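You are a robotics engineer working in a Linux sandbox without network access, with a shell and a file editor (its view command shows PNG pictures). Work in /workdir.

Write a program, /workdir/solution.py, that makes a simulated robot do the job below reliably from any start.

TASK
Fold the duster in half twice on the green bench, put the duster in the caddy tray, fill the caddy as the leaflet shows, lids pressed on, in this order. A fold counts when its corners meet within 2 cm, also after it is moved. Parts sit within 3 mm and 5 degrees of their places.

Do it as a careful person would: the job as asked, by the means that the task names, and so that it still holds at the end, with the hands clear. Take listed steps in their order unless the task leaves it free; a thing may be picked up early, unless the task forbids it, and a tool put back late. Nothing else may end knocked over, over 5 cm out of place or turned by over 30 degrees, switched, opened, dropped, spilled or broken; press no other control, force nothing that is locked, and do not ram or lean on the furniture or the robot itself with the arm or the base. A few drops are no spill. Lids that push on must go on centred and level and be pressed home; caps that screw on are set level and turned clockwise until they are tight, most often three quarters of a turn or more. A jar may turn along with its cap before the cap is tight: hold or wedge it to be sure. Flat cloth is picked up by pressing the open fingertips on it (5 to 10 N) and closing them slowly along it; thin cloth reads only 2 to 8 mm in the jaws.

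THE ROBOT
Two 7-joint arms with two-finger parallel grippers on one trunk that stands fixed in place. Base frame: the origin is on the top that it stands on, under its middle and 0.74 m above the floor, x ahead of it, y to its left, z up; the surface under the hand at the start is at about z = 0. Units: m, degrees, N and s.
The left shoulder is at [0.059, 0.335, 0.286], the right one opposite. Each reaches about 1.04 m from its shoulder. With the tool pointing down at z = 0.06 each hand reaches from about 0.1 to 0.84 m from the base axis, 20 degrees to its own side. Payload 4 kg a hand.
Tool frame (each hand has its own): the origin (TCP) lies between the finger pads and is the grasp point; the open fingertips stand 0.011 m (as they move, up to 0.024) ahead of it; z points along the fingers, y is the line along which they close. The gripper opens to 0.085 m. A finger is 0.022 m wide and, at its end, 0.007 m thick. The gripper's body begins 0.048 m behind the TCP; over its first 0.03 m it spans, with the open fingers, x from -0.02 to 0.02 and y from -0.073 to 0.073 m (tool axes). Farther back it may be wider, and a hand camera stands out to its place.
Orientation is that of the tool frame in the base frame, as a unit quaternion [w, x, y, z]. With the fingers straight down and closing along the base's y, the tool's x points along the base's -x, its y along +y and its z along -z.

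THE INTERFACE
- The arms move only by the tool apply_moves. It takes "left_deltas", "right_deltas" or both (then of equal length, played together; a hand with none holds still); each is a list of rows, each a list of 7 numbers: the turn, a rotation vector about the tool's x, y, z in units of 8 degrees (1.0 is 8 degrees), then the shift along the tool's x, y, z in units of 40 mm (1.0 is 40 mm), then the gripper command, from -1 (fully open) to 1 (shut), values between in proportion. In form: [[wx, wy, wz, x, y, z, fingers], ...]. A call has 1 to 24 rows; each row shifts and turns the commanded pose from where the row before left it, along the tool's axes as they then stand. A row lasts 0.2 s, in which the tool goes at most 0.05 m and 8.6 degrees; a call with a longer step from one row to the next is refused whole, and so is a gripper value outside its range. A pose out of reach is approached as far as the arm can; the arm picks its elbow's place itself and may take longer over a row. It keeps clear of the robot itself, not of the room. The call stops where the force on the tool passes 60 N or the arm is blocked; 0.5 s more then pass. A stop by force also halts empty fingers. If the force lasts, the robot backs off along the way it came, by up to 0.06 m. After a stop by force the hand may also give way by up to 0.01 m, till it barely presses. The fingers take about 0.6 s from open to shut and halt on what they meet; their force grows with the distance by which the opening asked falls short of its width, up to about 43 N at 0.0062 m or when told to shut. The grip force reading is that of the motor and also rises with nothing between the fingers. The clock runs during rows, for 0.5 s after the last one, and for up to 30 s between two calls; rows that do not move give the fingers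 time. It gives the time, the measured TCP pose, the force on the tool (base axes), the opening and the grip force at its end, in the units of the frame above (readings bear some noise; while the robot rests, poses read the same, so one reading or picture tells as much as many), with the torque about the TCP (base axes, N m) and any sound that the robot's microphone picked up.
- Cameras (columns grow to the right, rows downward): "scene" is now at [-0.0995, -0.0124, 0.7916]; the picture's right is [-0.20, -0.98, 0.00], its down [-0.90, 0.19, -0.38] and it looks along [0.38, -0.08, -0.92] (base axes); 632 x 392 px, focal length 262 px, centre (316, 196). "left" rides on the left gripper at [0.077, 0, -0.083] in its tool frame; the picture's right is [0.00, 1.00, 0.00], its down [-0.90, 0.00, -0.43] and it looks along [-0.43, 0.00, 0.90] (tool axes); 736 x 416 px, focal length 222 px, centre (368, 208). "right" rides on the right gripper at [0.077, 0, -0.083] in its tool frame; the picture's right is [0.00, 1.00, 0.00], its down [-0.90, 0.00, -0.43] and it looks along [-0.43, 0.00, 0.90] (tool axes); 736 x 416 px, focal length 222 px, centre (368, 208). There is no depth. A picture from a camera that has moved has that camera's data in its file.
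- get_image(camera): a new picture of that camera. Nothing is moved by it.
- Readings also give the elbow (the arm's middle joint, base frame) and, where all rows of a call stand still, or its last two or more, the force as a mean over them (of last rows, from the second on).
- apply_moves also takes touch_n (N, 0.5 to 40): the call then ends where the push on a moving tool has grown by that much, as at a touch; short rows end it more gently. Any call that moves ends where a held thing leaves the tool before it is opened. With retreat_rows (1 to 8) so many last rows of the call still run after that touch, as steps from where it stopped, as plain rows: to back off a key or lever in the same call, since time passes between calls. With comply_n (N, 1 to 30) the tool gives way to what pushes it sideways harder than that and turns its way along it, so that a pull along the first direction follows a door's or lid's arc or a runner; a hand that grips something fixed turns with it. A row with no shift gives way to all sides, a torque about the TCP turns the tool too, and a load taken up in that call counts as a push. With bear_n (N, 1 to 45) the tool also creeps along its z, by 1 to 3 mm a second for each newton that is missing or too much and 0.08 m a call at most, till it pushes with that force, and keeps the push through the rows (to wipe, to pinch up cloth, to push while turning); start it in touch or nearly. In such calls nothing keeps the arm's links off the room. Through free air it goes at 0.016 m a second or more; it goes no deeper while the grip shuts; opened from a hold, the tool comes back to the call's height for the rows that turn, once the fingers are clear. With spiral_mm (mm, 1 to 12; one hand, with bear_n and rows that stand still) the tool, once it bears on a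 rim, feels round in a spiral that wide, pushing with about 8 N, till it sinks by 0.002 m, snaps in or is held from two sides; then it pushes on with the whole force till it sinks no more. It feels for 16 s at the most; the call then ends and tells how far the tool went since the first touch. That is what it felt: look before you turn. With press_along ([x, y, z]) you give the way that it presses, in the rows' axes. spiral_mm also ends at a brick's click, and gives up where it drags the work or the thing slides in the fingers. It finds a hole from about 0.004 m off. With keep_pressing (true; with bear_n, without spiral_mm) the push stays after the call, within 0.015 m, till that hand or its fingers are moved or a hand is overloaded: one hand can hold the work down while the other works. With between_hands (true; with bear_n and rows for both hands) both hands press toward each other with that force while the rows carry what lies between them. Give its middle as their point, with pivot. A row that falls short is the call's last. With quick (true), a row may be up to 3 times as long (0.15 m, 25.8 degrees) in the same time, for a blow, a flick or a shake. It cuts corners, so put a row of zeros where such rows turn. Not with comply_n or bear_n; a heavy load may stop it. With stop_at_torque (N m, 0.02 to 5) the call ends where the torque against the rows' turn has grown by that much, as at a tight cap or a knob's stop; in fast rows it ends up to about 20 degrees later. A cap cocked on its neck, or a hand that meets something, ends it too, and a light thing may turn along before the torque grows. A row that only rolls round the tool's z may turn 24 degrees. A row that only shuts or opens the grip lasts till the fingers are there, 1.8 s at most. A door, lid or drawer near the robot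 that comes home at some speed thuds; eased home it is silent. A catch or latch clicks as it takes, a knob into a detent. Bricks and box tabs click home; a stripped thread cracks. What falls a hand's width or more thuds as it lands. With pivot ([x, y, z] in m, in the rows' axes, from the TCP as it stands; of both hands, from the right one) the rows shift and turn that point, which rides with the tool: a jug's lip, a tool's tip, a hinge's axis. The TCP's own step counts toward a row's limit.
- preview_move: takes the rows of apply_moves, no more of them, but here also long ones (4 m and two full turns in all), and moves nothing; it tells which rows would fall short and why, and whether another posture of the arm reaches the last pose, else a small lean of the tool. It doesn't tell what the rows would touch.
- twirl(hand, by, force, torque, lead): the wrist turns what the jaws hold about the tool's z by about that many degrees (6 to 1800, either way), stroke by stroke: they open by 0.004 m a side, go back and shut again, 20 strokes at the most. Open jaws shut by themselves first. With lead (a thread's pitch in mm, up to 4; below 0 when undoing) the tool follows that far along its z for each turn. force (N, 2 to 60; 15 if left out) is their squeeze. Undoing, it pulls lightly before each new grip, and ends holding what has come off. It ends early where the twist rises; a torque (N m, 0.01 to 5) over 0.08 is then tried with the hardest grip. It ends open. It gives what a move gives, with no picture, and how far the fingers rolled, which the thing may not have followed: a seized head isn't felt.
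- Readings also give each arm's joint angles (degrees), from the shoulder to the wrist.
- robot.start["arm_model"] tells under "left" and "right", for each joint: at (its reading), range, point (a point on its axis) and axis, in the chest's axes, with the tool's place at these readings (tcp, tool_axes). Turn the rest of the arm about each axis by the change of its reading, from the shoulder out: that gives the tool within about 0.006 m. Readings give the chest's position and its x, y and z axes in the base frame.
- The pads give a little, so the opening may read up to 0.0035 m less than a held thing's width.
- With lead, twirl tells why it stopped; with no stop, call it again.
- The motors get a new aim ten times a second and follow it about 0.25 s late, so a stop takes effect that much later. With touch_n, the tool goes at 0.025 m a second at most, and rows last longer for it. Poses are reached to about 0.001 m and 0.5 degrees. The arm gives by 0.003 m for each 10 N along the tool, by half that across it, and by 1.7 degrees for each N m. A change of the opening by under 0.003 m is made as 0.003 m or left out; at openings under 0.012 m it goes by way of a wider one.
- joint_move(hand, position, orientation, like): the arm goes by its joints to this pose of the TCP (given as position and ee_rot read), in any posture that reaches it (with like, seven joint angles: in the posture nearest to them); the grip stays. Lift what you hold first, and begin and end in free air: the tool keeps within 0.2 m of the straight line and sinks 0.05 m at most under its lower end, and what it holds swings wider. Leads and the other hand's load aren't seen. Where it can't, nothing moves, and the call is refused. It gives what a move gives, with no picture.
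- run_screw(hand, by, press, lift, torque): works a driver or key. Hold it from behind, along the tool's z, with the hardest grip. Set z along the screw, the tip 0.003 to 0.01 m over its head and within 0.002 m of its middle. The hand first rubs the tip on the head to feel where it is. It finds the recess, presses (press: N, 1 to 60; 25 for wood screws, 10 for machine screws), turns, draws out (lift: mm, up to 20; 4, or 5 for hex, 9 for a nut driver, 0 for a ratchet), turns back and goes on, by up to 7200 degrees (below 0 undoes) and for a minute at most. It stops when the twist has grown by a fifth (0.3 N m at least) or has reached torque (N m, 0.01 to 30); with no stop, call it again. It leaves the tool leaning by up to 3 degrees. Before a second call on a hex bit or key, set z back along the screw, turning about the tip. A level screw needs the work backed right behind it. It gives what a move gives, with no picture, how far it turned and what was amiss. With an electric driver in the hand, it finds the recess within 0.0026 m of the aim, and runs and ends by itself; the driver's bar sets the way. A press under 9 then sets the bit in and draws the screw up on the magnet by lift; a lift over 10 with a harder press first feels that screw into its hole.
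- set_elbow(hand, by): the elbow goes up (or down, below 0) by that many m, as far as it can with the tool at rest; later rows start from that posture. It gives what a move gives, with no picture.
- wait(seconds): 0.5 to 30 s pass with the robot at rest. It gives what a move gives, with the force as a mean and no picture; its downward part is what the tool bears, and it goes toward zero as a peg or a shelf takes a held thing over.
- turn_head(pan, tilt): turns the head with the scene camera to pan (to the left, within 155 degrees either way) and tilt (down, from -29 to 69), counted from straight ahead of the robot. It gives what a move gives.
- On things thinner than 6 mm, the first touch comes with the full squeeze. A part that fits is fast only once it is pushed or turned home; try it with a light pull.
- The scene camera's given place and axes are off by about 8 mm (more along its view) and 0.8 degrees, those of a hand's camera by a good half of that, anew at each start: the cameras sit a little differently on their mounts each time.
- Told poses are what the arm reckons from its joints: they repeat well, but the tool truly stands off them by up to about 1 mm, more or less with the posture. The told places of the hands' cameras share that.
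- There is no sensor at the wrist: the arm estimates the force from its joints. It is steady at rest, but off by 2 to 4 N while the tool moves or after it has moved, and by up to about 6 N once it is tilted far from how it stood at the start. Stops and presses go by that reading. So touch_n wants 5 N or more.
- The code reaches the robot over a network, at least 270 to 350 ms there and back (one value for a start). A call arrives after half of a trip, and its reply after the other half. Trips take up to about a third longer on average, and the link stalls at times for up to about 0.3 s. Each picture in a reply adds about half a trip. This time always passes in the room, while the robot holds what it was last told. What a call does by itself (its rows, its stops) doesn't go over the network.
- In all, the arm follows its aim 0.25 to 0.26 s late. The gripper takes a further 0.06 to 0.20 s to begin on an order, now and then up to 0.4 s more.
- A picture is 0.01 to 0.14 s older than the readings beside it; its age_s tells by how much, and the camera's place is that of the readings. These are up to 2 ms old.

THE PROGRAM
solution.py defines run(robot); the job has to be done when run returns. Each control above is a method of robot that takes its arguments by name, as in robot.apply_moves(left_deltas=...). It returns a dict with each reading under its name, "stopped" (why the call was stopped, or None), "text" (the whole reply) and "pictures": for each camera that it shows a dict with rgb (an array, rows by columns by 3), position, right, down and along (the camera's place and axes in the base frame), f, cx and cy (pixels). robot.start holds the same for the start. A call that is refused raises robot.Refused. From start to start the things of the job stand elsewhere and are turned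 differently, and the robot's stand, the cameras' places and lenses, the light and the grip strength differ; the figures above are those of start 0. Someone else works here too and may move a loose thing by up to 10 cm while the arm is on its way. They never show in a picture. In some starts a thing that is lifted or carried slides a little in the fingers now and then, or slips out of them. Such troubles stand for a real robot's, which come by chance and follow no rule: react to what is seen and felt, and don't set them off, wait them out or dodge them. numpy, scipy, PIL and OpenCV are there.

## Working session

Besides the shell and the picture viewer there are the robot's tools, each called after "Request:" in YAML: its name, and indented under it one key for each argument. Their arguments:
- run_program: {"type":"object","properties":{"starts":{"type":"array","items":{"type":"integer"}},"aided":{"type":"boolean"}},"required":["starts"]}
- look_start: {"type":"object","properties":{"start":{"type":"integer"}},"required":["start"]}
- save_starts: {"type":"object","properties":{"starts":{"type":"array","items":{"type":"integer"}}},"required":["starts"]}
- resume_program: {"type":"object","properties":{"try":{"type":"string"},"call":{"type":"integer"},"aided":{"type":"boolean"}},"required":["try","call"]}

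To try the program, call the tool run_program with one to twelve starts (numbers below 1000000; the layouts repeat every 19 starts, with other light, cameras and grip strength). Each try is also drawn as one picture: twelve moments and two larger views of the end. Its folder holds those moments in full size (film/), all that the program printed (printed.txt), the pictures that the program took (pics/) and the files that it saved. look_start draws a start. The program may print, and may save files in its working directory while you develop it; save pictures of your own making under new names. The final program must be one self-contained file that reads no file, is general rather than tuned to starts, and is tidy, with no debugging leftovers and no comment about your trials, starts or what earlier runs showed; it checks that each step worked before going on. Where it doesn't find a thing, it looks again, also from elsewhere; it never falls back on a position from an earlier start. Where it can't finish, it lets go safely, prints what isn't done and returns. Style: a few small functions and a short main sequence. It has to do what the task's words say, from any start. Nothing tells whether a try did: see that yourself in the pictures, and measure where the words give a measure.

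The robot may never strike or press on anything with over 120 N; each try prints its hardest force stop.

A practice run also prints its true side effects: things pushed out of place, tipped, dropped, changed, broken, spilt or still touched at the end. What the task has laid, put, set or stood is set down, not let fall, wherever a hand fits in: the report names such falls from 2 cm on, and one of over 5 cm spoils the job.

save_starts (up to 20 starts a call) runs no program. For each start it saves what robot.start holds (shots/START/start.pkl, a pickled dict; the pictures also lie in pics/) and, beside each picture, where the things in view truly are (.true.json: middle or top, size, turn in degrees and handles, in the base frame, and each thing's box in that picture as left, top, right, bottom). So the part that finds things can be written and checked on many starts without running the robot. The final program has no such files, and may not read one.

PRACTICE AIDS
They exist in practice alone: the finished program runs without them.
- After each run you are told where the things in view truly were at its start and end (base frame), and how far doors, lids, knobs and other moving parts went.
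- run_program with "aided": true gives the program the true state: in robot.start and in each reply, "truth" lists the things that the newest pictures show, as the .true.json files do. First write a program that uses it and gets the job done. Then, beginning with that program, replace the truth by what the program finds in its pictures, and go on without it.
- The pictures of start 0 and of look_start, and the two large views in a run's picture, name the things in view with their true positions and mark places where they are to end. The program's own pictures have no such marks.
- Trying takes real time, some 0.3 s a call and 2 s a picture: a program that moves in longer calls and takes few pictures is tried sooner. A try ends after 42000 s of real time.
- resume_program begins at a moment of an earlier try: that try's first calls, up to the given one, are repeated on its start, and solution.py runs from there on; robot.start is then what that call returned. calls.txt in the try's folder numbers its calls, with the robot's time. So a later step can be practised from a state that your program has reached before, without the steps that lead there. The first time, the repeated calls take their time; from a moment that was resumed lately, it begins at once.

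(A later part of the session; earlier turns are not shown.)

```bash
cd /workdir && cp solution.py dev/fallback_110.py && cat src/70_fill.py src/55_parts.py
```

```text
# ---------------------------------------------------------------- filling the caddy

# Places to look from: x and y from the caddy's middle, height, yaw and lean.
SURVEY = {"right": [(0, -0.08, 0.17, 0, -10), (-0.11, -0.25, 0.2, 0, -12), (-0.05, -0.34, 0.18, -90, -15),
                    (-0.10, 0.02, 0.17, -90, -15), (-0.08, -0.10, 0.18, -180, 0)],
          "left": [(-0.07, 0.15, 0.17, 180, -15), (-0.05, 0.08, 0.17, 270, -15)]}
FURTHER = [(-0.06, 0.22, 0.17, 0, 0), (-0.06, 0.26, 0.17, -90, -15), (0.2, -0.42, 0.17, 0, 15), (0.2, -0.42, 0.17, -90, -10)]
CLOSE = (10, 7, 5, 3, 3, 2, 2)


def view(rig, hand, place):
    rig.travel(hand, pose(rig.room.board[:3, 3] + place[:3], downward(*place[3:])))
    return look(rig, hand)


def views(rig, places):
    """Pictures from those of these places that the hand can get to."""
    rig.jaws({HAND: FULL_OPEN})
    pictures = []
    for place in places:
        with suppress(NoRoom):
            pictures.append(view(rig, HAND, place))
    return pictures


def survey(rig, parts, pictures):
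    """Find these parts anew."""
    if not pictures:
        raise Trouble("the hand cannot get to a place to look from")
    track_caddy(rig, pictures, 0.005, (12, 9, 6, 4, 3, 2, 2))
    find_parts(rig, parts, pictures)
    for part in parts:
        if part.frame is not None and not part.seated(rig.room.caddy) and (rest := settled(rig, part, part.frame)) is not None:
            part.frame = rest
    log('  survey', rig.robot.n, [p.name for p in parts if p.frame is None])
    pnote(rig, parts[0])


def search(rig, part):
    """Find a part that has gone astray, further afield if need be, and then look at it from both sides."""
    parts, pictures = rig.parts[rig.parts.index(part):], views(rig, SURVEY[HAND])
    survey(rig, parts, pictures)
    if part.frame is None:
        survey(rig, parts, pictures := pictures + views(rig, FURTHER))
    if part.frame is not None:
        x, y, _ = part.middle(part.frame) - rig.room.board[:3, 3]
        survey(rig, parts, pictures + views(rig, [(min(x - 0.04, 0.22), y + side, 0.17, 0, 0) for side in (-0.08, 0.08)]))


def look_at(rig, part, spreads):
    """Fit a part's pose again to a close picture."""
    frame, quality = refine(part, part.frame, [look(rig, HAND)], spreads, CLOSE)
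    note(rig, 'look', part, frame, quality, part.frame)
    if quality < 0.2:
        raise Trouble(f"the {part.name} is not where it should be")
    part.frame = frame


def take(rig, move):
    """From just above the part, look closely, close in and grip it."""
    part = move.part
    flat = settled(rig, part, part.frame) is not None
    look_at(rig, part, (0.004, 0.004, 1e-5, 1e-5, 1e-5, 0.1) if flat else (0.002, 0.002, 0.0005, 0.02, 0.02, 0.03))
    pick = part.frame @ move.grip
    part.failed += (pick,)
    rig.glide({HAND: [move.backed(pick, 0.8)]}, 0.08)
    if rig.glide({HAND: [pick]}, 0.025, touch_n=7) and norm(rig.tool(HAND)[:3, 3] - pick[:3, 3]) > 0.003:
        raise Trouble(f"the fingers met something beside the {part.name}")
    rig.jaws({HAND: move.width - 0.008}, 6)
    log('  gripped', round(rig.width(HAND) - move.width, 4), rig.state['right_gripper_force'])
    if abs(rig.width(HAND) - move.width + 0.001) > 0.004:
        raise Trouble(f"the {part.name} is not in the fingers")
    part.failed, grip = (), inv(part.frame) @ rig.tool(HAND)
    move.grip = shifted(grip, grip[:3, 1] * (grip[:3, 1] @ (move.grip - grip)[:3, 3]))


def check_grip(rig, move):
    """See whether the part has slid along the fingers, and where the caddy is."""
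    part, picture, tool = move.part, look(rig, HAND), rig.tool(HAND)
    part.frame, along = tool @ inv(move.grip), tool[:3, 2]
    fits = [refine(part, shifted(part.frame, slid * along), [picture], (0.001, 0.001, 0.002, 0.01, 0.01, 0.01), (4, 3, 2, 2))
            for slid in (0, -0.016, -0.008, 0.008, 0.016)]
    frame, quality = max(fits, key=lambda fit: fit[1])
    if quality > 1.5 * fits[0][1]:
        part.frame = shifted(part.frame, along * (along @ (frame - part.frame)[:3, 3]))
    note(rig, 'held', part, part.frame, quality, tool @ inv(move.grip))
    log('  inhand', [round(float(f[1]), 2) for f in fits])
    move.grip = inv(part.frame) @ tool
    if move.homeward:
        before = rig.room.caddy
        if not track_caddy(rig, [picture]):
            raise Trouble("the caddy is not where it was")
        move.goal = rig.room.caddy @ inv(before) @ move.goal


def put(rig, move):
    """Lower the part onto its goal, feeling for the pocket if it lands on the rim, and let go. Gives how much too high it stayed."""
    place = move.goal @ move.grip
    rig.settle(HAND, shifted(place, 0.016 * Z), 0.0003)
    rig.glide({HAND: [shifted(place, -0.01 * Z)]}, 0.012, touch_n=6)
    log('  touched', True, ((rig.tool(HAND) - place)[:3, 3] * 1000).round(1), rig.force(HAND))
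    if move.homeward and rig.tool(HAND)[2, 3] - place[2, 3] > 0.004:
        rig.play({HAND: [[0] * 6 + [rig.command(HAND)]] * 4}, bear_n=10, spiral_mm=4, press_along=(-rig.tool(HAND)[2, :3]).tolist())
        log('  SPIRAL', ((rig.tool(HAND) - place)[:3, 3] * 1000).round(1), rig.force(HAND))
    proud = rig.tool(HAND)[2, 3] - place[2, 3]
    rig.jaws({HAND: move.opening}, 4)
    rig.glide({HAND: [move.backed(rig.tool(HAND))]}, 0.08)
    move.part.frame = move.goal
    return proud


def press_lid(rig, part):
    """Push a lid with the shut fingertips on its middle, harder and harder until it snaps on."""
    top = pose(apply(part.frame, Z * part.height) + Z * fingertip(0), downward(bearing(-rig.tool(HAND)[:3, 0])))
    rig.jaws({HAND: 0})
    rig.travel(HAND, shifted(top, 0.02 * Z), top, ignore=rig.parts)
    rig.glide({HAND: [shifted(top, -0.004 * Z)]}, 0.012, touch_n=6)
    for force in (20, 30, 38, 45):
        rig.play({HAND: [[0] * 6 + [1]] * 8}, bear_n=force)
        log('  lid press', force, ((rig.tool(HAND) - top)[:3, 3] * 1000).round(1), rig.force(HAND))
        if "snap" in rig.heard:
            break
    rig.glide({HAND: [shifted(top, 0.03 * Z)]}, 0.05)
    if "snap" not in rig.heard:
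        raise Trouble(f"the {part.name} has not snapped on")


def move_part(rig, part):
    """Make one move with a part: into its place, or into a better pose for that."""
    move, way = plan_move(rig, part)
    log(part.name, 'call', rig.robot.n, 't', rig.robot.t, 'home', move.homeward, 'tilt', round(angle_between(part.frame[:3, 2], Z)), 'pitch', [round(angle_between((f @ move.grip)[:3, 2], -Z)) for f in (part.frame, move.goal)], 'swings', len(way[1]))
    rig.jaws({HAND: move.opening})
    rig.go(HAND, way)
    take(rig, move)
    try:
        rig.glide({HAND: carry_path(rig, move, rig.tool(HAND))}, 0.12)
        check_grip(rig, move)
    except Trouble:
        if rig.width(HAND) > move.width - 0.005:
            rig.glide({HAND: [shifted(rig.tool(HAND), -0.15 * Z)]}, 0.025, touch_n=6)
        raise
    proud = put(rig, move)
    look_at(rig, part, (0.002, 0.002, 0.002, 0.05, 0.05, 0.05))
    if not move.homeward:
        part.frame = settled(rig, part, part.frame)
    elif proud < 0.004 and part.seated(rig.room.caddy, 1.35):
        part.frame = move.goal
    else:
        raise Trouble(f"the {part.name} does not sit in its place")


def let_go(rig, hand):
    """Open the fingers a little and lift the hand clear."""
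    with suppress(Trouble):
        rig.jaws({hand: min(rig.width(hand) + 0.016, FULL_OPEN)}, 3)
    with suppress(Trouble):
        rig.glide({hand: [raised(rig.tool(hand), min(rig.tool(hand)[2, 3] + 0.07, 0.16))]}, 0.08)


def fit_part(rig, part):
    """Get a part into its place, and a lid pressed on."""
    rig.heard.clear()
    for _ in range(20):
        try:
            if part.frame is None:
                search(rig, part)
            elif not part.seated(rig.room.caddy):
                move_part(rig, part)
            else:
                return press_lid(rig, part) if part.name.endswith("lid") else None
        except Trouble as trouble:
            log('TROUBLE', trouble)
            print(f"{part.name}: {trouble}; trying again")
            part.frame = None
            let_go(rig, HAND)
    raise Trouble(f"the {part.name} is not in its place")
# ---------------------------------------------------------------- the parts, and finding them

ALL_ROUND = range(0, 360, 15)


@dataclass(eq=False)
class Part:
    """A part with its frame in the middle of its foot, z up when it stands as in the leaflet."""
    name: str
    shape: Shape
    colour: str                 # the colour that gives it away
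    home: np.ndarray            # its place on the caddy
    holds: list                 # where the fingers may take it: height, width and turns about its axis
    lying: float = 90           # its tilt when it lies on its side
    frame: np.ndarray = None    # where it was last seen
    failed: tuple = ()          # tool poses from which it could not be gripped

    @property
    def height(self):
        return self.shape.solids[0].heights[-1]

    @property
    def size(self):
        return np.ptp(self.shape.hull, axis=0).max()

    @property
    def round(self):
        return not self.shape.solids[0].core.any()

    def middle(self, frame):
        return apply(frame, Z * self.height / 2)

    def seated(self, caddy, leeway=1.0):
        """Whether it was last seen in its place."""
        return (self.frame is not None and angle_between(self.frame[:3, 2], Z) < 5 * leeway
                and norm(self.middle(self.frame) - self.middle(caddy @ self.home)) < 0.0035 * leeway)


def tin(colour, y):
    profile = [(0, 0, METAL), (25, 0, METAL), (25, 27, METAL), (23.4, 27, colour), (0, 27)]
    return Part(colour + " tin", Shape(Solid(profile)), colour, pose((0.003, y, 0.018)), [(0.021, 0.05, ALL_ROUND), (0.007, 0.05, ALL_ROUND)])


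def lid(colour, y):
    profile = [(0, 0, colour), (27.5, 0, colour), (27.5, 7.9, colour), (27.2, 8.5, colour), (21.1, 9.4, GOLD), (19.4, 9.5, colour), (0, 9.8)]
    return Part(colour + " lid", Shape(Solid(profile)), colour, pose((0.003, y, 0.037)),
                [(height, 0.055, ALL_ROUND) for height in (0.006, 0.0075, 0.002)])


def bottle(name, colour, y):
    profile = [(0, 0, colour), (15, 0, colour), (15, 18, colour + " or cream"), (15, 43, colour), (15, 56, colour),
               (8.5, 65, "black"), (9, 65.5, "black"), (9, 82, "black"), (0, 82)]
    return Part(name + " bottle", Shape(Solid(profile)), colour, pose((0.070, y, 0.018)),
                [(0.044, 0.03, ALL_ROUND), (0.012, 0.03, ALL_ROUND), (0.074, 0.018, ALL_ROUND), (0.041, 0.082, range(0, 360, 5))])


def leaflet_parts():
    """The parts in the order of the leaflet's steps, with the places that it shows."""
    knob = [(0, 0, "black"), (15, 0, "black"), (15, 9.5, "red"), (15, 14, "red"), (8, 19, "red"), (8, 27, "red"),
            (11.4, 37, "red"), (10.5, 42, "red"), (7, 46, "red"), (0, 46)]
    brush = [(0, 0, "black"), (3.5, 0, "black"), (3, 17, "brown"), (5, 17.1, "brown"), (5, 29.3, "brown"),
             (4, 30.5, "brown"), (0, 30.5)]
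    return [tin("black", -0.142), tin("brown", -0.064), lid("black", -0.142), lid("brown", -0.064),
            bottle("oil", "amber", -0.055), bottle("cleaner", "blue", -0.103), bottle("cream", "cream", -0.151),
            Part("brush", Shape(Solid(brush, core=(34.2, 8.5))), "brown", pose((-0.066, -0.078, 0.018), turn(Z, 90)),
                 [(0.023, 0.028, (0, 180)), (0.023, 0.08, (90, 270)), (0.01, 0.024, (0, 180))], 87),
            Part("knob", Shape(Solid(knob)), "red", pose((-0.066, -0.152, 0.018)),
                 [(0.036, 0.0228, ALL_ROUND), (0.009, 0.03, ALL_ROUND), (0.023, 0.046, ALL_ROUND)], 97)]


def ground(rig, points):
    """Height of what a loose thing would rest on below these points."""
    heights = np.zeros(points.shape[:-1])
    for solids, frame in (([BOARD], rig.room.board), (BODY, rig.room.caddy)):
        local = apply(inv(frame), points)
        for solid in solids:
            over = (np.abs(local[..., :2] - solid.at[:2]) < solid.core).all(axis=-1)
            heights[over] = min(solid.heights[-1], 0.028)
    return heights


def rested(rig, part, middles, turns):
    """Poses with these turns that touch the ground below these middles."""
    frames = np.tile(np.eye(4), (len(middles), 1, 1))
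    frames[:, :3, :3] = turns.as_matrix()
    frames[:, :3, 3] = middles - frames[:, :3, 2] * part.height / 2
    points = apply(frames, part.shape.hull[::3])
    frames[:, 2, 3] += (ground(rig, points) - points[..., 2]).max(axis=1)
    return frames


def settled(rig, part, frame):
    """The pose in which the part truly rests, if this one is close to it; else None."""
    tilt = angle_between(frame[:3, 2], Z)
    rest = min((0, part.lying, 180), key=lambda rest: abs(rest - tilt))
    exact = about(part.middle(frame), pose((0, 0, 0), turn(np.cross(Z, frame[:3, 2]) + 1e-9, rest - tilt))) @ frame
    drop = apply(exact, part.shape.hull)[:, 2].min() - ground(rig, part.middle(frame)[None])[0]
    return shifted(exact, -drop * Z) if abs(rest - tilt) < 7 and abs(drop) < 0.005 else None


def guesses(rig, part, pictures, spot):
    """The two ways to rest near a spot that suit the pictures' colours best."""
    rng, count, best = np.random.default_rng(0), 400, []
    for tilts in ((0, 0, 20), (90, 90, 90, 75, 105, 180)):
        angles = np.c_[rng.uniform(0, 360, count), rng.choice(tilts, count), rng.choice([0, 180] if tilts[0] else range(0, 360, 30), count)]
        frames = rested(rig, part, spot + rng.normal(0, 0.011, (count, 3)), Rotation.from_euler("ZXZ", angles, degrees=True))
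        for shift, twist in ((0.005, 0.2), (0.003, 0.13), (0.002, 0.08), (0.001, 0.04), (0, 0)):
            top = frames[np.argsort(-likeness(part.shape, frames, pictures))[:10 if shift > 0.002 else 3]]
            frames = top.repeat(90 // len(top), axis=0)
            frames = np.r_[top, rested(rig, part, frames[:, :3, 3] + frames[:, :3, 2] * part.height / 2 + rng.normal(0, shift, (90, 3)),
                                       Rotation.from_rotvec(rng.normal(0, twist, (90, 3))) * Rotation.from_matrix(frames[:, :3, :3]))]
        best.append(top[0])
    return best


def refine(part, frame, pictures, spreads=(0.005,) * 3 + (0.2,) * 3, reaches=(5, 4, 3, 3, 2, 2)):
    """Fit a pose to the edges in the pictures. Also gives how well edges and colours then agree, 1 at best."""
    def moved(values):
        return about(part.middle(frame), nudge(values)) @ frame

    values, borne = fit_edges([(part.shape, p) for p in pictures], lambda v: [moved(v)] * len(pictures), spreads, reaches)
    colours = (likeness(part.shape, moved(values)[None], pictures)[0] + 1) / 2
    odds = 0.7 if moved(values)[2, 2] < -0.5 else 1    # a bare underside has few edges to get wrong
    return moved(values), odds * colours * borne[:, 0].sum() / (borne[:, 1].sum() + 10)


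def spots_of(rig, colour, pictures):
    """Places over the bench that look this colour from all sides."""
    grid = np.stack(np.meshgrid(np.arange(0.06, 0.8, 0.007), np.arange(-0.57, 0.62, 0.007) + rig.room.board[1, 3], (0.015, 0.025, 0.04)), -1)
    grid = grid.reshape(-1, 3)
    grid = grid[rig.room.distance(grid) > 0.002]
    cells = [p.cells(p.project(grid)) for p in pictures]
    seen = np.array([p.free[c] for p, c in zip(pictures, cells)])
    votes = (seen * [cv2.blur(p.chance(colour), (5, 5))[c] for p, c in zip(pictures, cells)]).sum(axis=0) / (seen.sum(axis=0) + 0.7)
    spots = []
    while len(spots) < 9 and votes.max() > 0.22:
        near = (norm((grid - grid[votes.argmax()])[:, :2]) < 0.025) & (votes > 0.7 * votes.max())
        spots.append(grid[near].mean(axis=0))
        votes[norm((grid - spots[-1])[:, :2]) < 0.035] = 0
    return spots


def find_parts(rig, parts, pictures):
    """Set the frames of the parts that the pictures show, and forget those of the rest. The first may be at home."""
    spots = {colour: spots_of(rig, colour, pictures) for colour in {part.colour for part in parts}}
    found = [(parts[0], *refine(parts[0], rig.room.caddy @ parts[0].home, pictures, (0.002,) * 3 + (0.05,) * 3))]
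    home = found[0][1]
    for part in parts:
        part.frame = None
        frames = np.array([frame for spot in spots[part.colour] for frame in guesses(rig, part, pictures, spot)]).reshape(-1, 4, 4)
        found += [(part, *refine(part, frame, pictures)) for frame in frames[likeness(part.shape, frames, pictures) > -0.25]]
    for part, frame, quality in sorted(found, key=lambda f: -f[2]):
        taken = [other.middle(other.frame) for other in rig.parts if other.frame is not None and frame is not home]
        if part.frame is None and quality > 0.25 and all(norm(part.middle(frame) - middle) > 0.027 for middle in taken):
            part.frame = frame
```

```bash
cd /workdir && cat src/30_rig.py
```

```text
class Rig:
    """The robot with what it knows of its surroundings: it plans, moves and looks."""

    def __init__(self, robot):
        self.robot, self.state = robot, robot.start
        self.arms = {h: Arm(robot.start["arm_model"][h], robot.start["chest position"]) for h in HANDS}
        self.opening = dict.fromkeys(HANDS, FULL_OPEN)      # the opening last asked for
        self.mount = {}                                     # corrections before and after a camera's told place
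        self.white = {}                                     # each camera's white balance
        self.room, self.parts, self.heard = None, [], []

    def tool(self, hand):
        w, x, y, z = self.state[hand + "_ee_rot"]
        return pose(self.state[hand + "_position"], Rotation.from_quat([x, y, z, w]).as_matrix())

    def joints(self, hand):
        return np.radians(self.state[hand + "_joint angles"])

    def width(self, hand):
        return self.state[hand + "_grip_width"]

    def force(self, hand):
        return np.array(self.state[hand + "_wrist_force"])

    # planning

    def body(self, hand, q):
        tool, points, _ = self.arms[hand].forward(q)
        return arm_balls(points[:, [1, 3, 5]], tool, hand_balls(self.opening[hand]))

    def gaps(self, centres, radii, ignore=()):
        """Smallest gap from sets of balls to the room and the loose things."""
        distances = [self.room.distance(centres)]
        for part in self.parts:
            if part.frame is not None and part not in ignore:
                distances.append(part.shape.solids[0].distance(apply(inv(part.frame), centres)))
        return (np.min(distances, axis=0) - radii).min(axis=-1)

    def own_gaps(self, centres, radii):
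        """Smallest gap from an arm to both shoulder columns and to itself."""
        columns = np.array([self.arms[h].points[1] - Z * z for h in HANDS for z in np.arange(0, 0.29, 0.04)])
        return np.minimum(ball_gap(centres[:, 11:], radii[11:], columns, np.full(len(columns), 0.056)),
                          ball_gap(centres[:, 21:], radii[21:], centres[:, :7], np.full(7, 0.055)))

    def clearance(self, hand, q, ignore=()):
        """Smallest gap to the room, the loose things and the robot itself, per posture. Parts or hands may be ignored."""
        centres, radii = self.body(hand, q)
        gaps, other = [self.gaps(centres, radii, ignore), self.own_gaps(centres, radii)], HANDS[hand == "left"]
        if other not in ignore:
            gaps.append(ball_gap(centres, radii + 0.01, *self.body(other, self.joints(other)[None])))
        return np.min(gaps, axis=0)

    def stances(self, holds, square):
        """Poses for a series of holds, each of which gives per hand the place of the shut fingertips, yaw, lean and roll.

        As far as reach and room demand, a hand leans and rolls further, by the same all through; a square hand only leans.
        Also gives the worst shortfall, in metres."""
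        hands, shut = list(holds[0]), hand_balls(0.02)[hand_balls(0.02)[:, 2] < -0.015]

        def poses(extra):
            return [np.array([pose(tip, downward(yaw, lean + more[0], roll + more[1])) @ pose(-Z * fingertip(0))
                              for tip, yaw, lean, roll in (hold[hand] for hold in holds)])
                    for hand, more in zip(hands, extra.reshape(-1, 2) * [1, not square])]

        def shortfalls(extra):
            bodies, short = [], []
            for hand, tools in zip(hands, poses(extra)):
                joints = self.arms[hand].elbow_up(tools)
                centres, radii = arm_balls(joints, tools, shut)
                span = norm(joints[:, 2] - joints[:, 0])
                short += [span - 0.68, 0.31 - span, 0.012 - (self.room.distance(centres) - radii).min(axis=1)]
                bodies += [centres, radii]
            return np.maximum(short + ([0.03 - ball_gap(*bodies)] if len(hands) > 1 else []), 0).ravel()

        extra = optimize.least_squares(lambda x: np.r_[x, 5000 * shortfalls(x)], np.zeros(2 * len(hands)), max_nfev=40).x
        return [dict(zip(hands, frames)) for frames in zip(*poses(extra))], shortfalls(extra).max()

    def follow(self, hand, q, rows, gap, ignore=()):
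        """Trace rows from each posture; gives the postures on the way and the joint slack (below 0: no good)."""
        arm, trace, fine = self.arms[hand], [q], np.ones(len(q), bool)
        for frame in rows[1:]:
            q = q.copy()
            if fine.any():
                q[fine], fine[fine] = arm.solve(frame, q[fine], 6)
            fine &= np.abs(q - trace[-1]).max(axis=1) < 0.45
            trace.append(q)
        trace, ramp = np.stack(trace, axis=1), 0.003 * (np.arange(len(rows)) - 2)
        slack = np.where(fine, arm.slack(trace[:, 1:]).min(axis=1), -1)
        for i in np.flatnonzero(slack > 0):
            gaps = self.clearance(hand, trace[i], ignore)
            if (gaps < np.minimum(gap, np.minimum(gaps[0] + ramp, max(gaps[-1], 0.007) + ramp[::-1]))).any():
                slack[i] = -1
        return trace, slack

    def traces(self, hand, rows, ignore=()):
        """The ways in which the arm can play these rows, best first, and their merits."""
        arm, q = self.arms[hand], self.arms[hand].postures(rows[0])
        q = q[(arm.slack(q) > 0) & (self.clearance(hand, q, ignore) > 0.002)] if len(q) else q
        if len(q) == 0:
            return q[:, None], []
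        trace, slack = self.follow(hand, q, rows, -0.002, ignore)
        elbows = arm.forward(trace.reshape(-1, 7))[1][:, 3].reshape(len(q), -1, 3)
        merit = (np.minimum(slack, 20) + 40 * elbows[:, 0, 2] + 400 * self.room.distance(elbows).min(axis=1).clip(max=0.125)
                 - 3 * np.abs(q - self.joints(hand)).max(axis=1))
        order = [i for i in np.argsort(-merit) if slack[i] > 0]
        return trace[order], merit[order]

    def way(self, hand, frames, ignore=()):
        """A clear way to the first pose, in a posture from which straight moves lead through the others, or None.

        It has three parts: straight legs, postures to swing through, and straight legs again."""
        here, q, work = self.tool(hand), self.joints(hand)[None], rough_rows(frames)[0]
        for top in (0, 0.1, 0.135, 0.17, 0.22):
            legs = [raised(here, top), raised(frames[0], top), frames[0]]
            trace, slack = self.follow(hand, q, rough_rows([here, *legs])[0], 0.012)
            if slack[0] > 0 and self.follow(hand, trace[:, -1], work, -0.002, ignore)[1][0] > 2:
                return legs, [], []
        for start, end in ((0.15, 0.15), (0.15, 0), (0, 0.15), (0.25, 0.15)):
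            trace, slack = self.follow(hand, q, rough_rows([here, raised(here, start)])[0], 0.012)
            goals = self.traces(hand, rough_rows([raised(frames[0], end), *frames])[0], ignore)[0][:, 0]
            if (slack[0] > 0 or start == 0) and (swings := self.swing_route(hand, trace[0, -1], goals)):
                return [raised(here, start)], swings, [raised(frames[0], end), frames[0]]
        return None

    def paired_postures(self, paths):
        """Postures from which both arms can play their paths together without meeting."""
        options = [self.traces(h, rows, ignore=HANDS) for h, rows in zip(HANDS, rough_rows(*(paths[h] for h in HANDS)))]
        bodies = [[self.body(h, trace[::2]) for trace in traces[:20]] for h, (traces, _) in zip(HANDS, options)]
        best, chosen = -np.inf, None
        for (i, left), (j, right) in itertools.product(*map(enumerate, bodies)):
            merit = options[0][1][i] + options[1][1][j]
            if merit + 30 > best and (gap := ball_gap(*left, *right).min()) > 0.012 and merit + min(500 * gap, 30) > best:
                best, chosen = merit + min(500 * gap, 30), {"left": options[0][0][i, 0], "right": options[1][0][j, 0]}
        return chosen

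    def swing_route(self, hand, q, goals):
        """Postures, joined by clear joint moves, that lead from one to any of the goal postures."""
        if len(goals) == 0:
            return None
        arm, rng = self.arms[hand], np.random.default_rng(1)
        gaps = [self.clearance(hand, p[None])[0] for p in (q, goals[0])]

        def clear(a, b, margin):
            path = np.linspace(a, b, 3 + int(np.abs(b - a).max() / 0.06))
            away = np.minimum(np.abs(path - q).max(axis=1), np.abs(path[:, None] - np.array(goals)).max(axis=2).min(axis=1))
            return (self.clearance(hand, path) > np.minimum(margin, min(gaps) - 0.004 + 0.1 * away)).all()

        for goal in goals[:8]:
            if clear(q, goal, 0.025):
                return [goal]
        for margin in (0.025, 0.008):
            trees = [[q]], [[goal] for goal in goals[:8]]    # routes that lead away from either end
            for attempt in range(500):
                middle = q + rng.random() * (goals[attempt % len(goals[:8])] - q) + np.radians([0, -15, 0, 0, 0, 0, 0])
                via = np.clip(middle + rng.normal(0, 0.15 + attempt / 700, 7), arm.low + 0.2, arm.high - 0.2)
                if self.clearance(hand, via[None])[0] > margin:
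                    nearest = [sorted(tree, key=lambda route: len(route) + 2 * norm(route[-1] - via))[:2] for tree in trees]
                    out, back = (next((route + [via] for route in routes if clear(route[-1], via, margin)), None) for routes in nearest)
                    if out and back:
                        return out[1:-1] + back[::-1]
                    if out or back:
                        trees[not out].append(out or back)
        return None

    # moving

    def command(self, hand):
        return 1 - 2 * self.opening[hand] / FULL_OPEN

    def play(self, rows, **options):
        """Run rows, and make sure that nothing cut them short but a touch or a seat that they felt for."""
        for first in range(0, len(next(iter(rows.values()))), 24):
            self.state = self.robot.apply_moves(
                **{h + "_deltas": np.asarray(r, float)[first:first + 24].tolist() for h, r in rows.items()}, **options)
            self.heard.append(str(self.state.get("heard")))
            stop = self.state["stopped"] or next((f"{k}: {v}" for k, v in self.state.items() if "out of reach" in k), None)
            if stop and ("as much as was asked" in stop or "it sank" in stop):
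                return True
            if stop:
                raise (Slipped if "left the tool" in stop else Trouble)(stop)
        return False

    def glide(self, paths, speed=0.15, spin=30, **options):
        """Move hands together along straight legs, starting and ending gently. Tells whether a touch ended it."""
        frames = spaced([np.array([self.tool(h), *p]) for h, p in paths.items()], speed, spin, ease="touch_n" not in options)
        rows = {}
        for hand, path in zip(paths, frames):
            steps = inv(path[:-1]) @ path[1:]
            rows[hand] = np.c_[Rotation.from_matrix(steps[:, :3, :3]).as_rotvec(degrees=True) / 8, steps[:, :3, 3] / 0.04,
                               np.full(len(steps), self.command(hand))]
        return self.play(rows, **options)

    def jaws(self, openings, rows=1, **options):
        """Bring the fingers to these openings, spread over so many rows."""
        moves = {}
        for hand, opening in openings.items():
            before = 1 - 2 * min(self.width(hand), FULL_OPEN) / FULL_OPEN
            self.opening[hand] = opening
            moves[hand] = np.c_[np.zeros((rows, 6)), np.linspace(before, self.command(hand), rows + 1)[1:].clip(-1, 1)]
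        self.play(moves, **options)

    def swing(self, hand, goal):
        """Go to a posture by the joints, in pieces short enough to stay near the straight line."""
        q = self.joints(hand)
        tools = self.arms[hand].forward(np.linspace(q, goal, 15))[0]
        line = np.linspace(tools[0, :3, 3], tools[-1, :3, 3], 15)
        if norm(tools[:, :3, 3] - line).max() > 0.14 or tools[:, 2, 3].min() < line[:, 2].min() - 0.035:
            self.swing(hand, (q + goal) / 2)
            return self.swing(hand, goal)
        x, y, z, w = Rotation.from_matrix(tools[-1, :3, :3]).as_quat().tolist()
        try:
            self.state = self.robot.joint_move(hand=hand, position=tools[-1, :3, 3].tolist(), orientation=[w, x, y, z],
                                               like=np.degrees(goal).tolist())
        except self.robot.Refused as refusal:
            raise Trouble(f"joint move refused: {refusal}") from None
        if self.state["stopped"]:
            raise Trouble(self.state["stopped"])

    def go(self, hand, way):
        before, swings, after = way
        if len(before) and np.abs(np.array(before) - self.tool(hand)).max() > 0.002:
            self.glide({hand: before}, 0.2, 40)
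        for q in swings:
            self.swing(hand, q)
        if len(after):
            self.glide({hand: after}, 0.2, 40)

    def travel(self, hand, *frames, ignore=()):
        """Go through free air to the first pose, ready to go on through the others."""
        if not (way := self.way(hand, frames, ignore)):
            raise NoRoom(f"the {hand} arm has no clear way to {frames[0][:3, 3].round(2)}")
        self.go(hand, way)

    def line_up(self, paths):
        """Bring one hand or both to the start of their paths."""
        if len(paths) == 1:
            return self.travel(*paths, *next(iter(paths.values())))
        goals = self.paired_postures(paths)
        for hand in HANDS:
            if not goals or not (swings := self.swing_route(hand, self.joints(hand), [goals[hand]])):
                raise NoRoom("the arms cannot work together there")
            self.go(hand, ([], swings, paths[hand][:1]))

    def settle(self, hand, frame, within=0.0005):
        """Take out what is left of the error after a move."""
        for _ in range(3):
            error = inv(self.tool(hand)) @ frame
            if norm(error[:3, 3]) < within and Rotation.from_matrix(error[:3, :3]).magnitude() < 12 * within:
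                return
            self.glide({hand: [frame]}, 0.05, 15)
```

```bash
cd /workdir && cat src/60_plan.py; ls -la --time-style=full-iso runs/110_start5{13,14,15,18,23}/film.png; grep -n "joint_move" runs/110_start518/calls.txt | tail -12 | cut -c1-330
```

```text
# ---------------------------------------------------------------- planning how to move a part

HAND = "right"
# Ways to come at a hold: the tool's axes in the part's frame, and how far the pads go past the hold and aside of it.
CROSSWISE = [(downward(0, lean), depth, aside * np.sign(lean * (90 - pitch)))
             for pitch in (0, 15, 22, *range(30, 155, 15))
             for depth, aside in ((0.011, 0), (0.007, 0), (0.004, 0), (0.002, 0.005)) for lean in {pitch, -pitch}]
ENDWISE = [(downward(90, 0, roll), depth, aside) for roll in (-90, 90) for depth in (0.007, 0.002) for aside in (0, -0.006, 0.006)]


@dataclass
class Move:
    """How a part is to be held, as the tool's pose in its frame, and where it is to go."""
    part: Part
    grip: np.ndarray
    width: float
    goal: np.ndarray = None
    homeward: bool = False

    @property
    def opening(self):
        return min(self.width + 0.016, FULL_OPEN)

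    def backed(self, tool, share=1.0):
        """The pose from which the hand closes in on this one, just clear of the part."""
        return shifted(tool, -share * (0.03 + self.part.height / 2) * unit(tool[..., :3, 2] - Z))


def fitness(rig, move, tools):
    """Cost of gripping or letting go at these tool poses; infinite where the arm has no room or reach."""
    cost = (angle_between(tools[:, :3, 2], -Z) / 35) ** 2 + 6 * np.abs(tools[:, 2, 1])
    cost[tools[:, 2, 2] > -0.4] = np.inf
    for back, jaws in ((0, move.width), (0, move.opening), (0.4, move.opening), (1, move.opening)):
        live = np.nonzero(np.isfinite(cost))[0]
        joints = rig.arms[HAND].elbow_up(move.backed(tools[live], back))
        centres, radii = arm_balls(joints, move.backed(tools[live], back), hand_balls(jaws))
        span, room = norm(joints[:, 2] - joints[:, 0]), rig.gaps(centres, radii, [move.part])
        aside = rig.gaps(centres + 0.012 * Z, radii, [move.part])
        fine = (span > 0.256) & (span < 0.7) & (room > 0.0008) & (rig.own_gaps(centres, radii) > 0.012)
        cost[live] += np.where(fine, np.exp(-np.abs(aside) / 0.005) + np.exp(-np.abs(room) / 0.001) + 0.3 * np.exp((0.256 - span) / 0.015), np.inf)
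    return cost


def picks_of(rig, part):
    """Ways to take a part where it lies: cost, move and the grip's turn about the part's axis, the cheapest first."""
    picks = []
    for rank, (height, width, spins) in enumerate(part.holds):
        for axes, depth, aside in ENDWISE if np.isclose(width, part.height) else CROSSWISE:
            grip = pose(Z * height - axes @ (aside, 0, fingertip(width) - depth), axes)
            grips = np.array([spun(spin) @ grip for spin in spins])
            if (part.frame @ grips)[:, 2, 2].min() < -0.4:
                costs = 2 * rank + 0.008 / depth + fitness(rig, Move(part, grip, width), part.frame @ grips)
                for tool in part.failed:
                    costs += 3 * (turned_by(inv(tool) @ part.frame @ grips) < 11) * (norm((tool - part.frame @ grips)[:, :3, 3]) < 0.02)
                picks += [(costs[i], Move(part, grips[i], width), spins[i]) for i in np.argsort(costs)[:4] if costs[i] < np.inf]
    return sorted(picks, key=lambda pick: pick[0])


def free_spots(rig, part):
    """Level places, clear of other things and handy for the arm, nearest to the part first."""
    spots = apply(rig.room.board, [(x, y, 0) for x in np.arange(-0.2, 0.2, 0.02) for y in np.arange(-0.5, 0.5, 0.02)])
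    spots[:, 2] = ground(rig, spots)
    around = spots[:, None] + [(part.size / 2 + 0.012) * heading(a) for a in range(0, 360, 30)]
    reach = norm((spots - rig.arms[HAND].points[1])[:, :2])
    fine = (ground(rig, around) == spots[:, 2:]).all(axis=1) & (spots[:, 2] < 0.02) & (reach > 0.29) & (reach < 0.62)
    fine &= rig.room.distance(spots + 0.12 * Z) > 0.075
    for other in rig.parts:
        if other is not part and other.frame is not None:
            fine &= norm((spots - other.middle(other.frame))[:, :2]) > (part.size + other.size) / 2 + 0.015
    spots, chosen = spots[fine], []
    for spot in spots[np.argsort(norm(spots - part.frame[:3, 3]))]:
        if len(chosen) < 7 and all(norm(spot - other) > 0.09 for other in chosen):
            chosen.append(spot)
    return chosen


def goals_of(rig, part, spin, tilt, spot):
    """Poses for a part gripped with this turn: at home, or else resting on a spot, tipped about the line of the jaws."""
    if spot is None:
        return np.array([rig.room.caddy @ part.home @ spun(yaw) for yaw in range(0, 360, 30 if part.round else 180)])
    turns = Rotation.from_euler("ZYZ", [(yaw, t, -spin) for yaw in range(0, 360, 30) for t in {tilt, -tilt}], degrees=True)
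    return rested(rig, part, np.tile(spot, (len(turns), 1)), turns)


def moves_to(rig, part, picks, tilt, spot):
    """Moves to such goals that have room at both ends, the cheapest first."""
    moves = []
    for cost, move, spin in picks:
        if len(moves) > (200 if tilt else 60) or angle_between(move.grip[:3, 2], -Z) > 66 + tilt:
            continue
        goals, pick = goals_of(rig, part, spin, tilt, spot), part.frame @ move.grip
        turning = turned_by(inv(pick) @ goals @ move.grip) + turned_by(inv(rig.tool(HAND)) @ pick) / 2
        costs = cost + turning / 120 + fitness(rig, move, goals @ move.grip)
        moves += [(costs[i], replace(move, goal=goals[i], homeward=spot is None))
                  for i in np.argsort(costs)[:12 if tilt else 2] if costs[i] < np.inf]
    return [move for _, move in sorted(moves, key=lambda m: m[0])]


def carry_path(rig, move, pick):
    """Tool poses from the pick to just over the goal: round the shoulder, and as low as the hand and its load allow."""
    start, end = shifted(pick, 0.015 * Z), shifted(move.goal @ move.grip, (0.025 if move.homeward else 0.015) * Z)
    shoulder = level(rig.arms[HAND].points[1])
    radii = [level(frame[:3, 3]) - shoulder for frame in (start, end)]
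    midway = pose(shoulder + unit(sum(radii)) * norm(radii).mean() + Z * (start[2, 3] + end[2, 3]) / 2,
                  Slerp((0, 1), Rotation.from_matrix([start[:3, :3], end[:3, :3]]))(0.5).as_matrix())
    load = apply(inv(move.grip), move.part.shape.hull[::3])
    balls = np.vstack([hand_balls(move.width), np.c_[load, np.zeros(len(load))]])
    rows = spaced([np.array([start, midway, end])], 0.05, 25, ease=False)[0]

    def gaps(top):
        return rig.gaps(apply(np.array([raised(row, top) for row in rows]), balls[:, :3]), balls[:, 3], [move.part])

    wanted = np.minimum(gaps(0.21) - 0.001, 0.011)
    top = next(top for top in np.linspace(0.03, 0.21, 13) if (gaps(top) > wanted).all())
    return [*(raised(frame, top) for frame in (start, midway, end)), end]


def playable(rig, move):
    """The tool's poses from closing in to backing off, if the arm can play them all; else None."""
    pick, place = move.part.frame @ move.grip, move.goal @ move.grip
    path = [move.backed(pick), pick, *carry_path(rig, move, pick), place, move.backed(place)]
    rig.opening[HAND] = move.opening
    return path if len(rig.traces(HAND, rough_rows(path)[0], [move.part])[0]) else None


def options(rig, part, stops, budget):
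    """First moves, with their paths, of the routes that take a part home with so many stops to stand it up or turn it."""
    if part.round and abs(part.frame[2, 2]) < 0.999:
        part.frame = part.frame @ spun(bearing(part.frame[2, :2]))
    frame, picks = part.frame, picks_of(rig, part)
    tilts = [part.lying] * (stops > 1) + [0]
    for tilt, spot in itertools.product(tilts, free_spots(rig, part)) if stops else [(0, None)] * bool(frame[2, 2] > 0.9999):
        dead_ends = [frame] if stops and norm(level(part.middle(frame) - spot)) < 0.04 and tilt else []
        fresh = (move for move in moves_to(rig, part, picks, tilt, spot) if not any(alike(part, move.goal, goal) for goal in dead_ends))
        for move, _ in zip(itertools.islice(fresh, 12 if stops else 30), budget):
            if path := playable(rig, move):
                part.frame = move.goal
                leads_home = not stops or next(options(rig, part, stops - 1, budget), None)
                part.frame = frame
                if leads_home:
                    yield move, path
                else:
                    dead_ends.append(move.goal)


def alike(part, a, b):
    return angle_between(a[:3, 2], b[:3, 2]) < 40 and (part.round or abs(a[:3, 0] @ b[:3, 0]) > 0.75)


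def plan_move(rig, part):
    """The first move on the shortest route home, and the way to its start."""
    for stops in range(4):
        for move, path in itertools.islice(options(rig, part, stops, iter(range(150))), 6):
            rig.opening[HAND] = move.opening
            if way := rig.way(HAND, path, [part]):
                return move, way
    raise Trouble(f"no way to take the {part.name}")
-rw-r--r-- 1 agent agent 1402618 1970-01-01 00:00:00.000000000 +0000 runs/110_start513/film.png
-rw-r--r-- 1 agent agent 1557749 1970-01-01 00:00:00.000000000 +0000 runs/110_start514/film.png
-rw-r--r-- 1 agent agent 1475307 1970-01-01 00:00:00.000000000 +0000 runs/110_start515/film.png
-rw-r--r-- 1 agent agent 1455569 1970-01-01 00:00:00.000000000 +0000 runs/110_start518/film.png
-rw-r--r-- 1 agent agent 1531653 1970-01-01 00:00:00.000000000 +0000 runs/110_start523/film.png
492:492 1430.8 s joint_move
499:499 1458.2 s joint_move
502:502 1474.1 s joint_move
510:510 1498.7 s joint_move
516:516 1532.0 s joint_move
517:517 1537.4 s joint_move
518:518 1541.4 s joint_move
539:539 1613.2 s joint_move
540:540 1618.8 s joint_move
547:547 1646.0 s joint_move
550:550 1661.9 s joint_move
558:558 1686.1 s joint_move
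```

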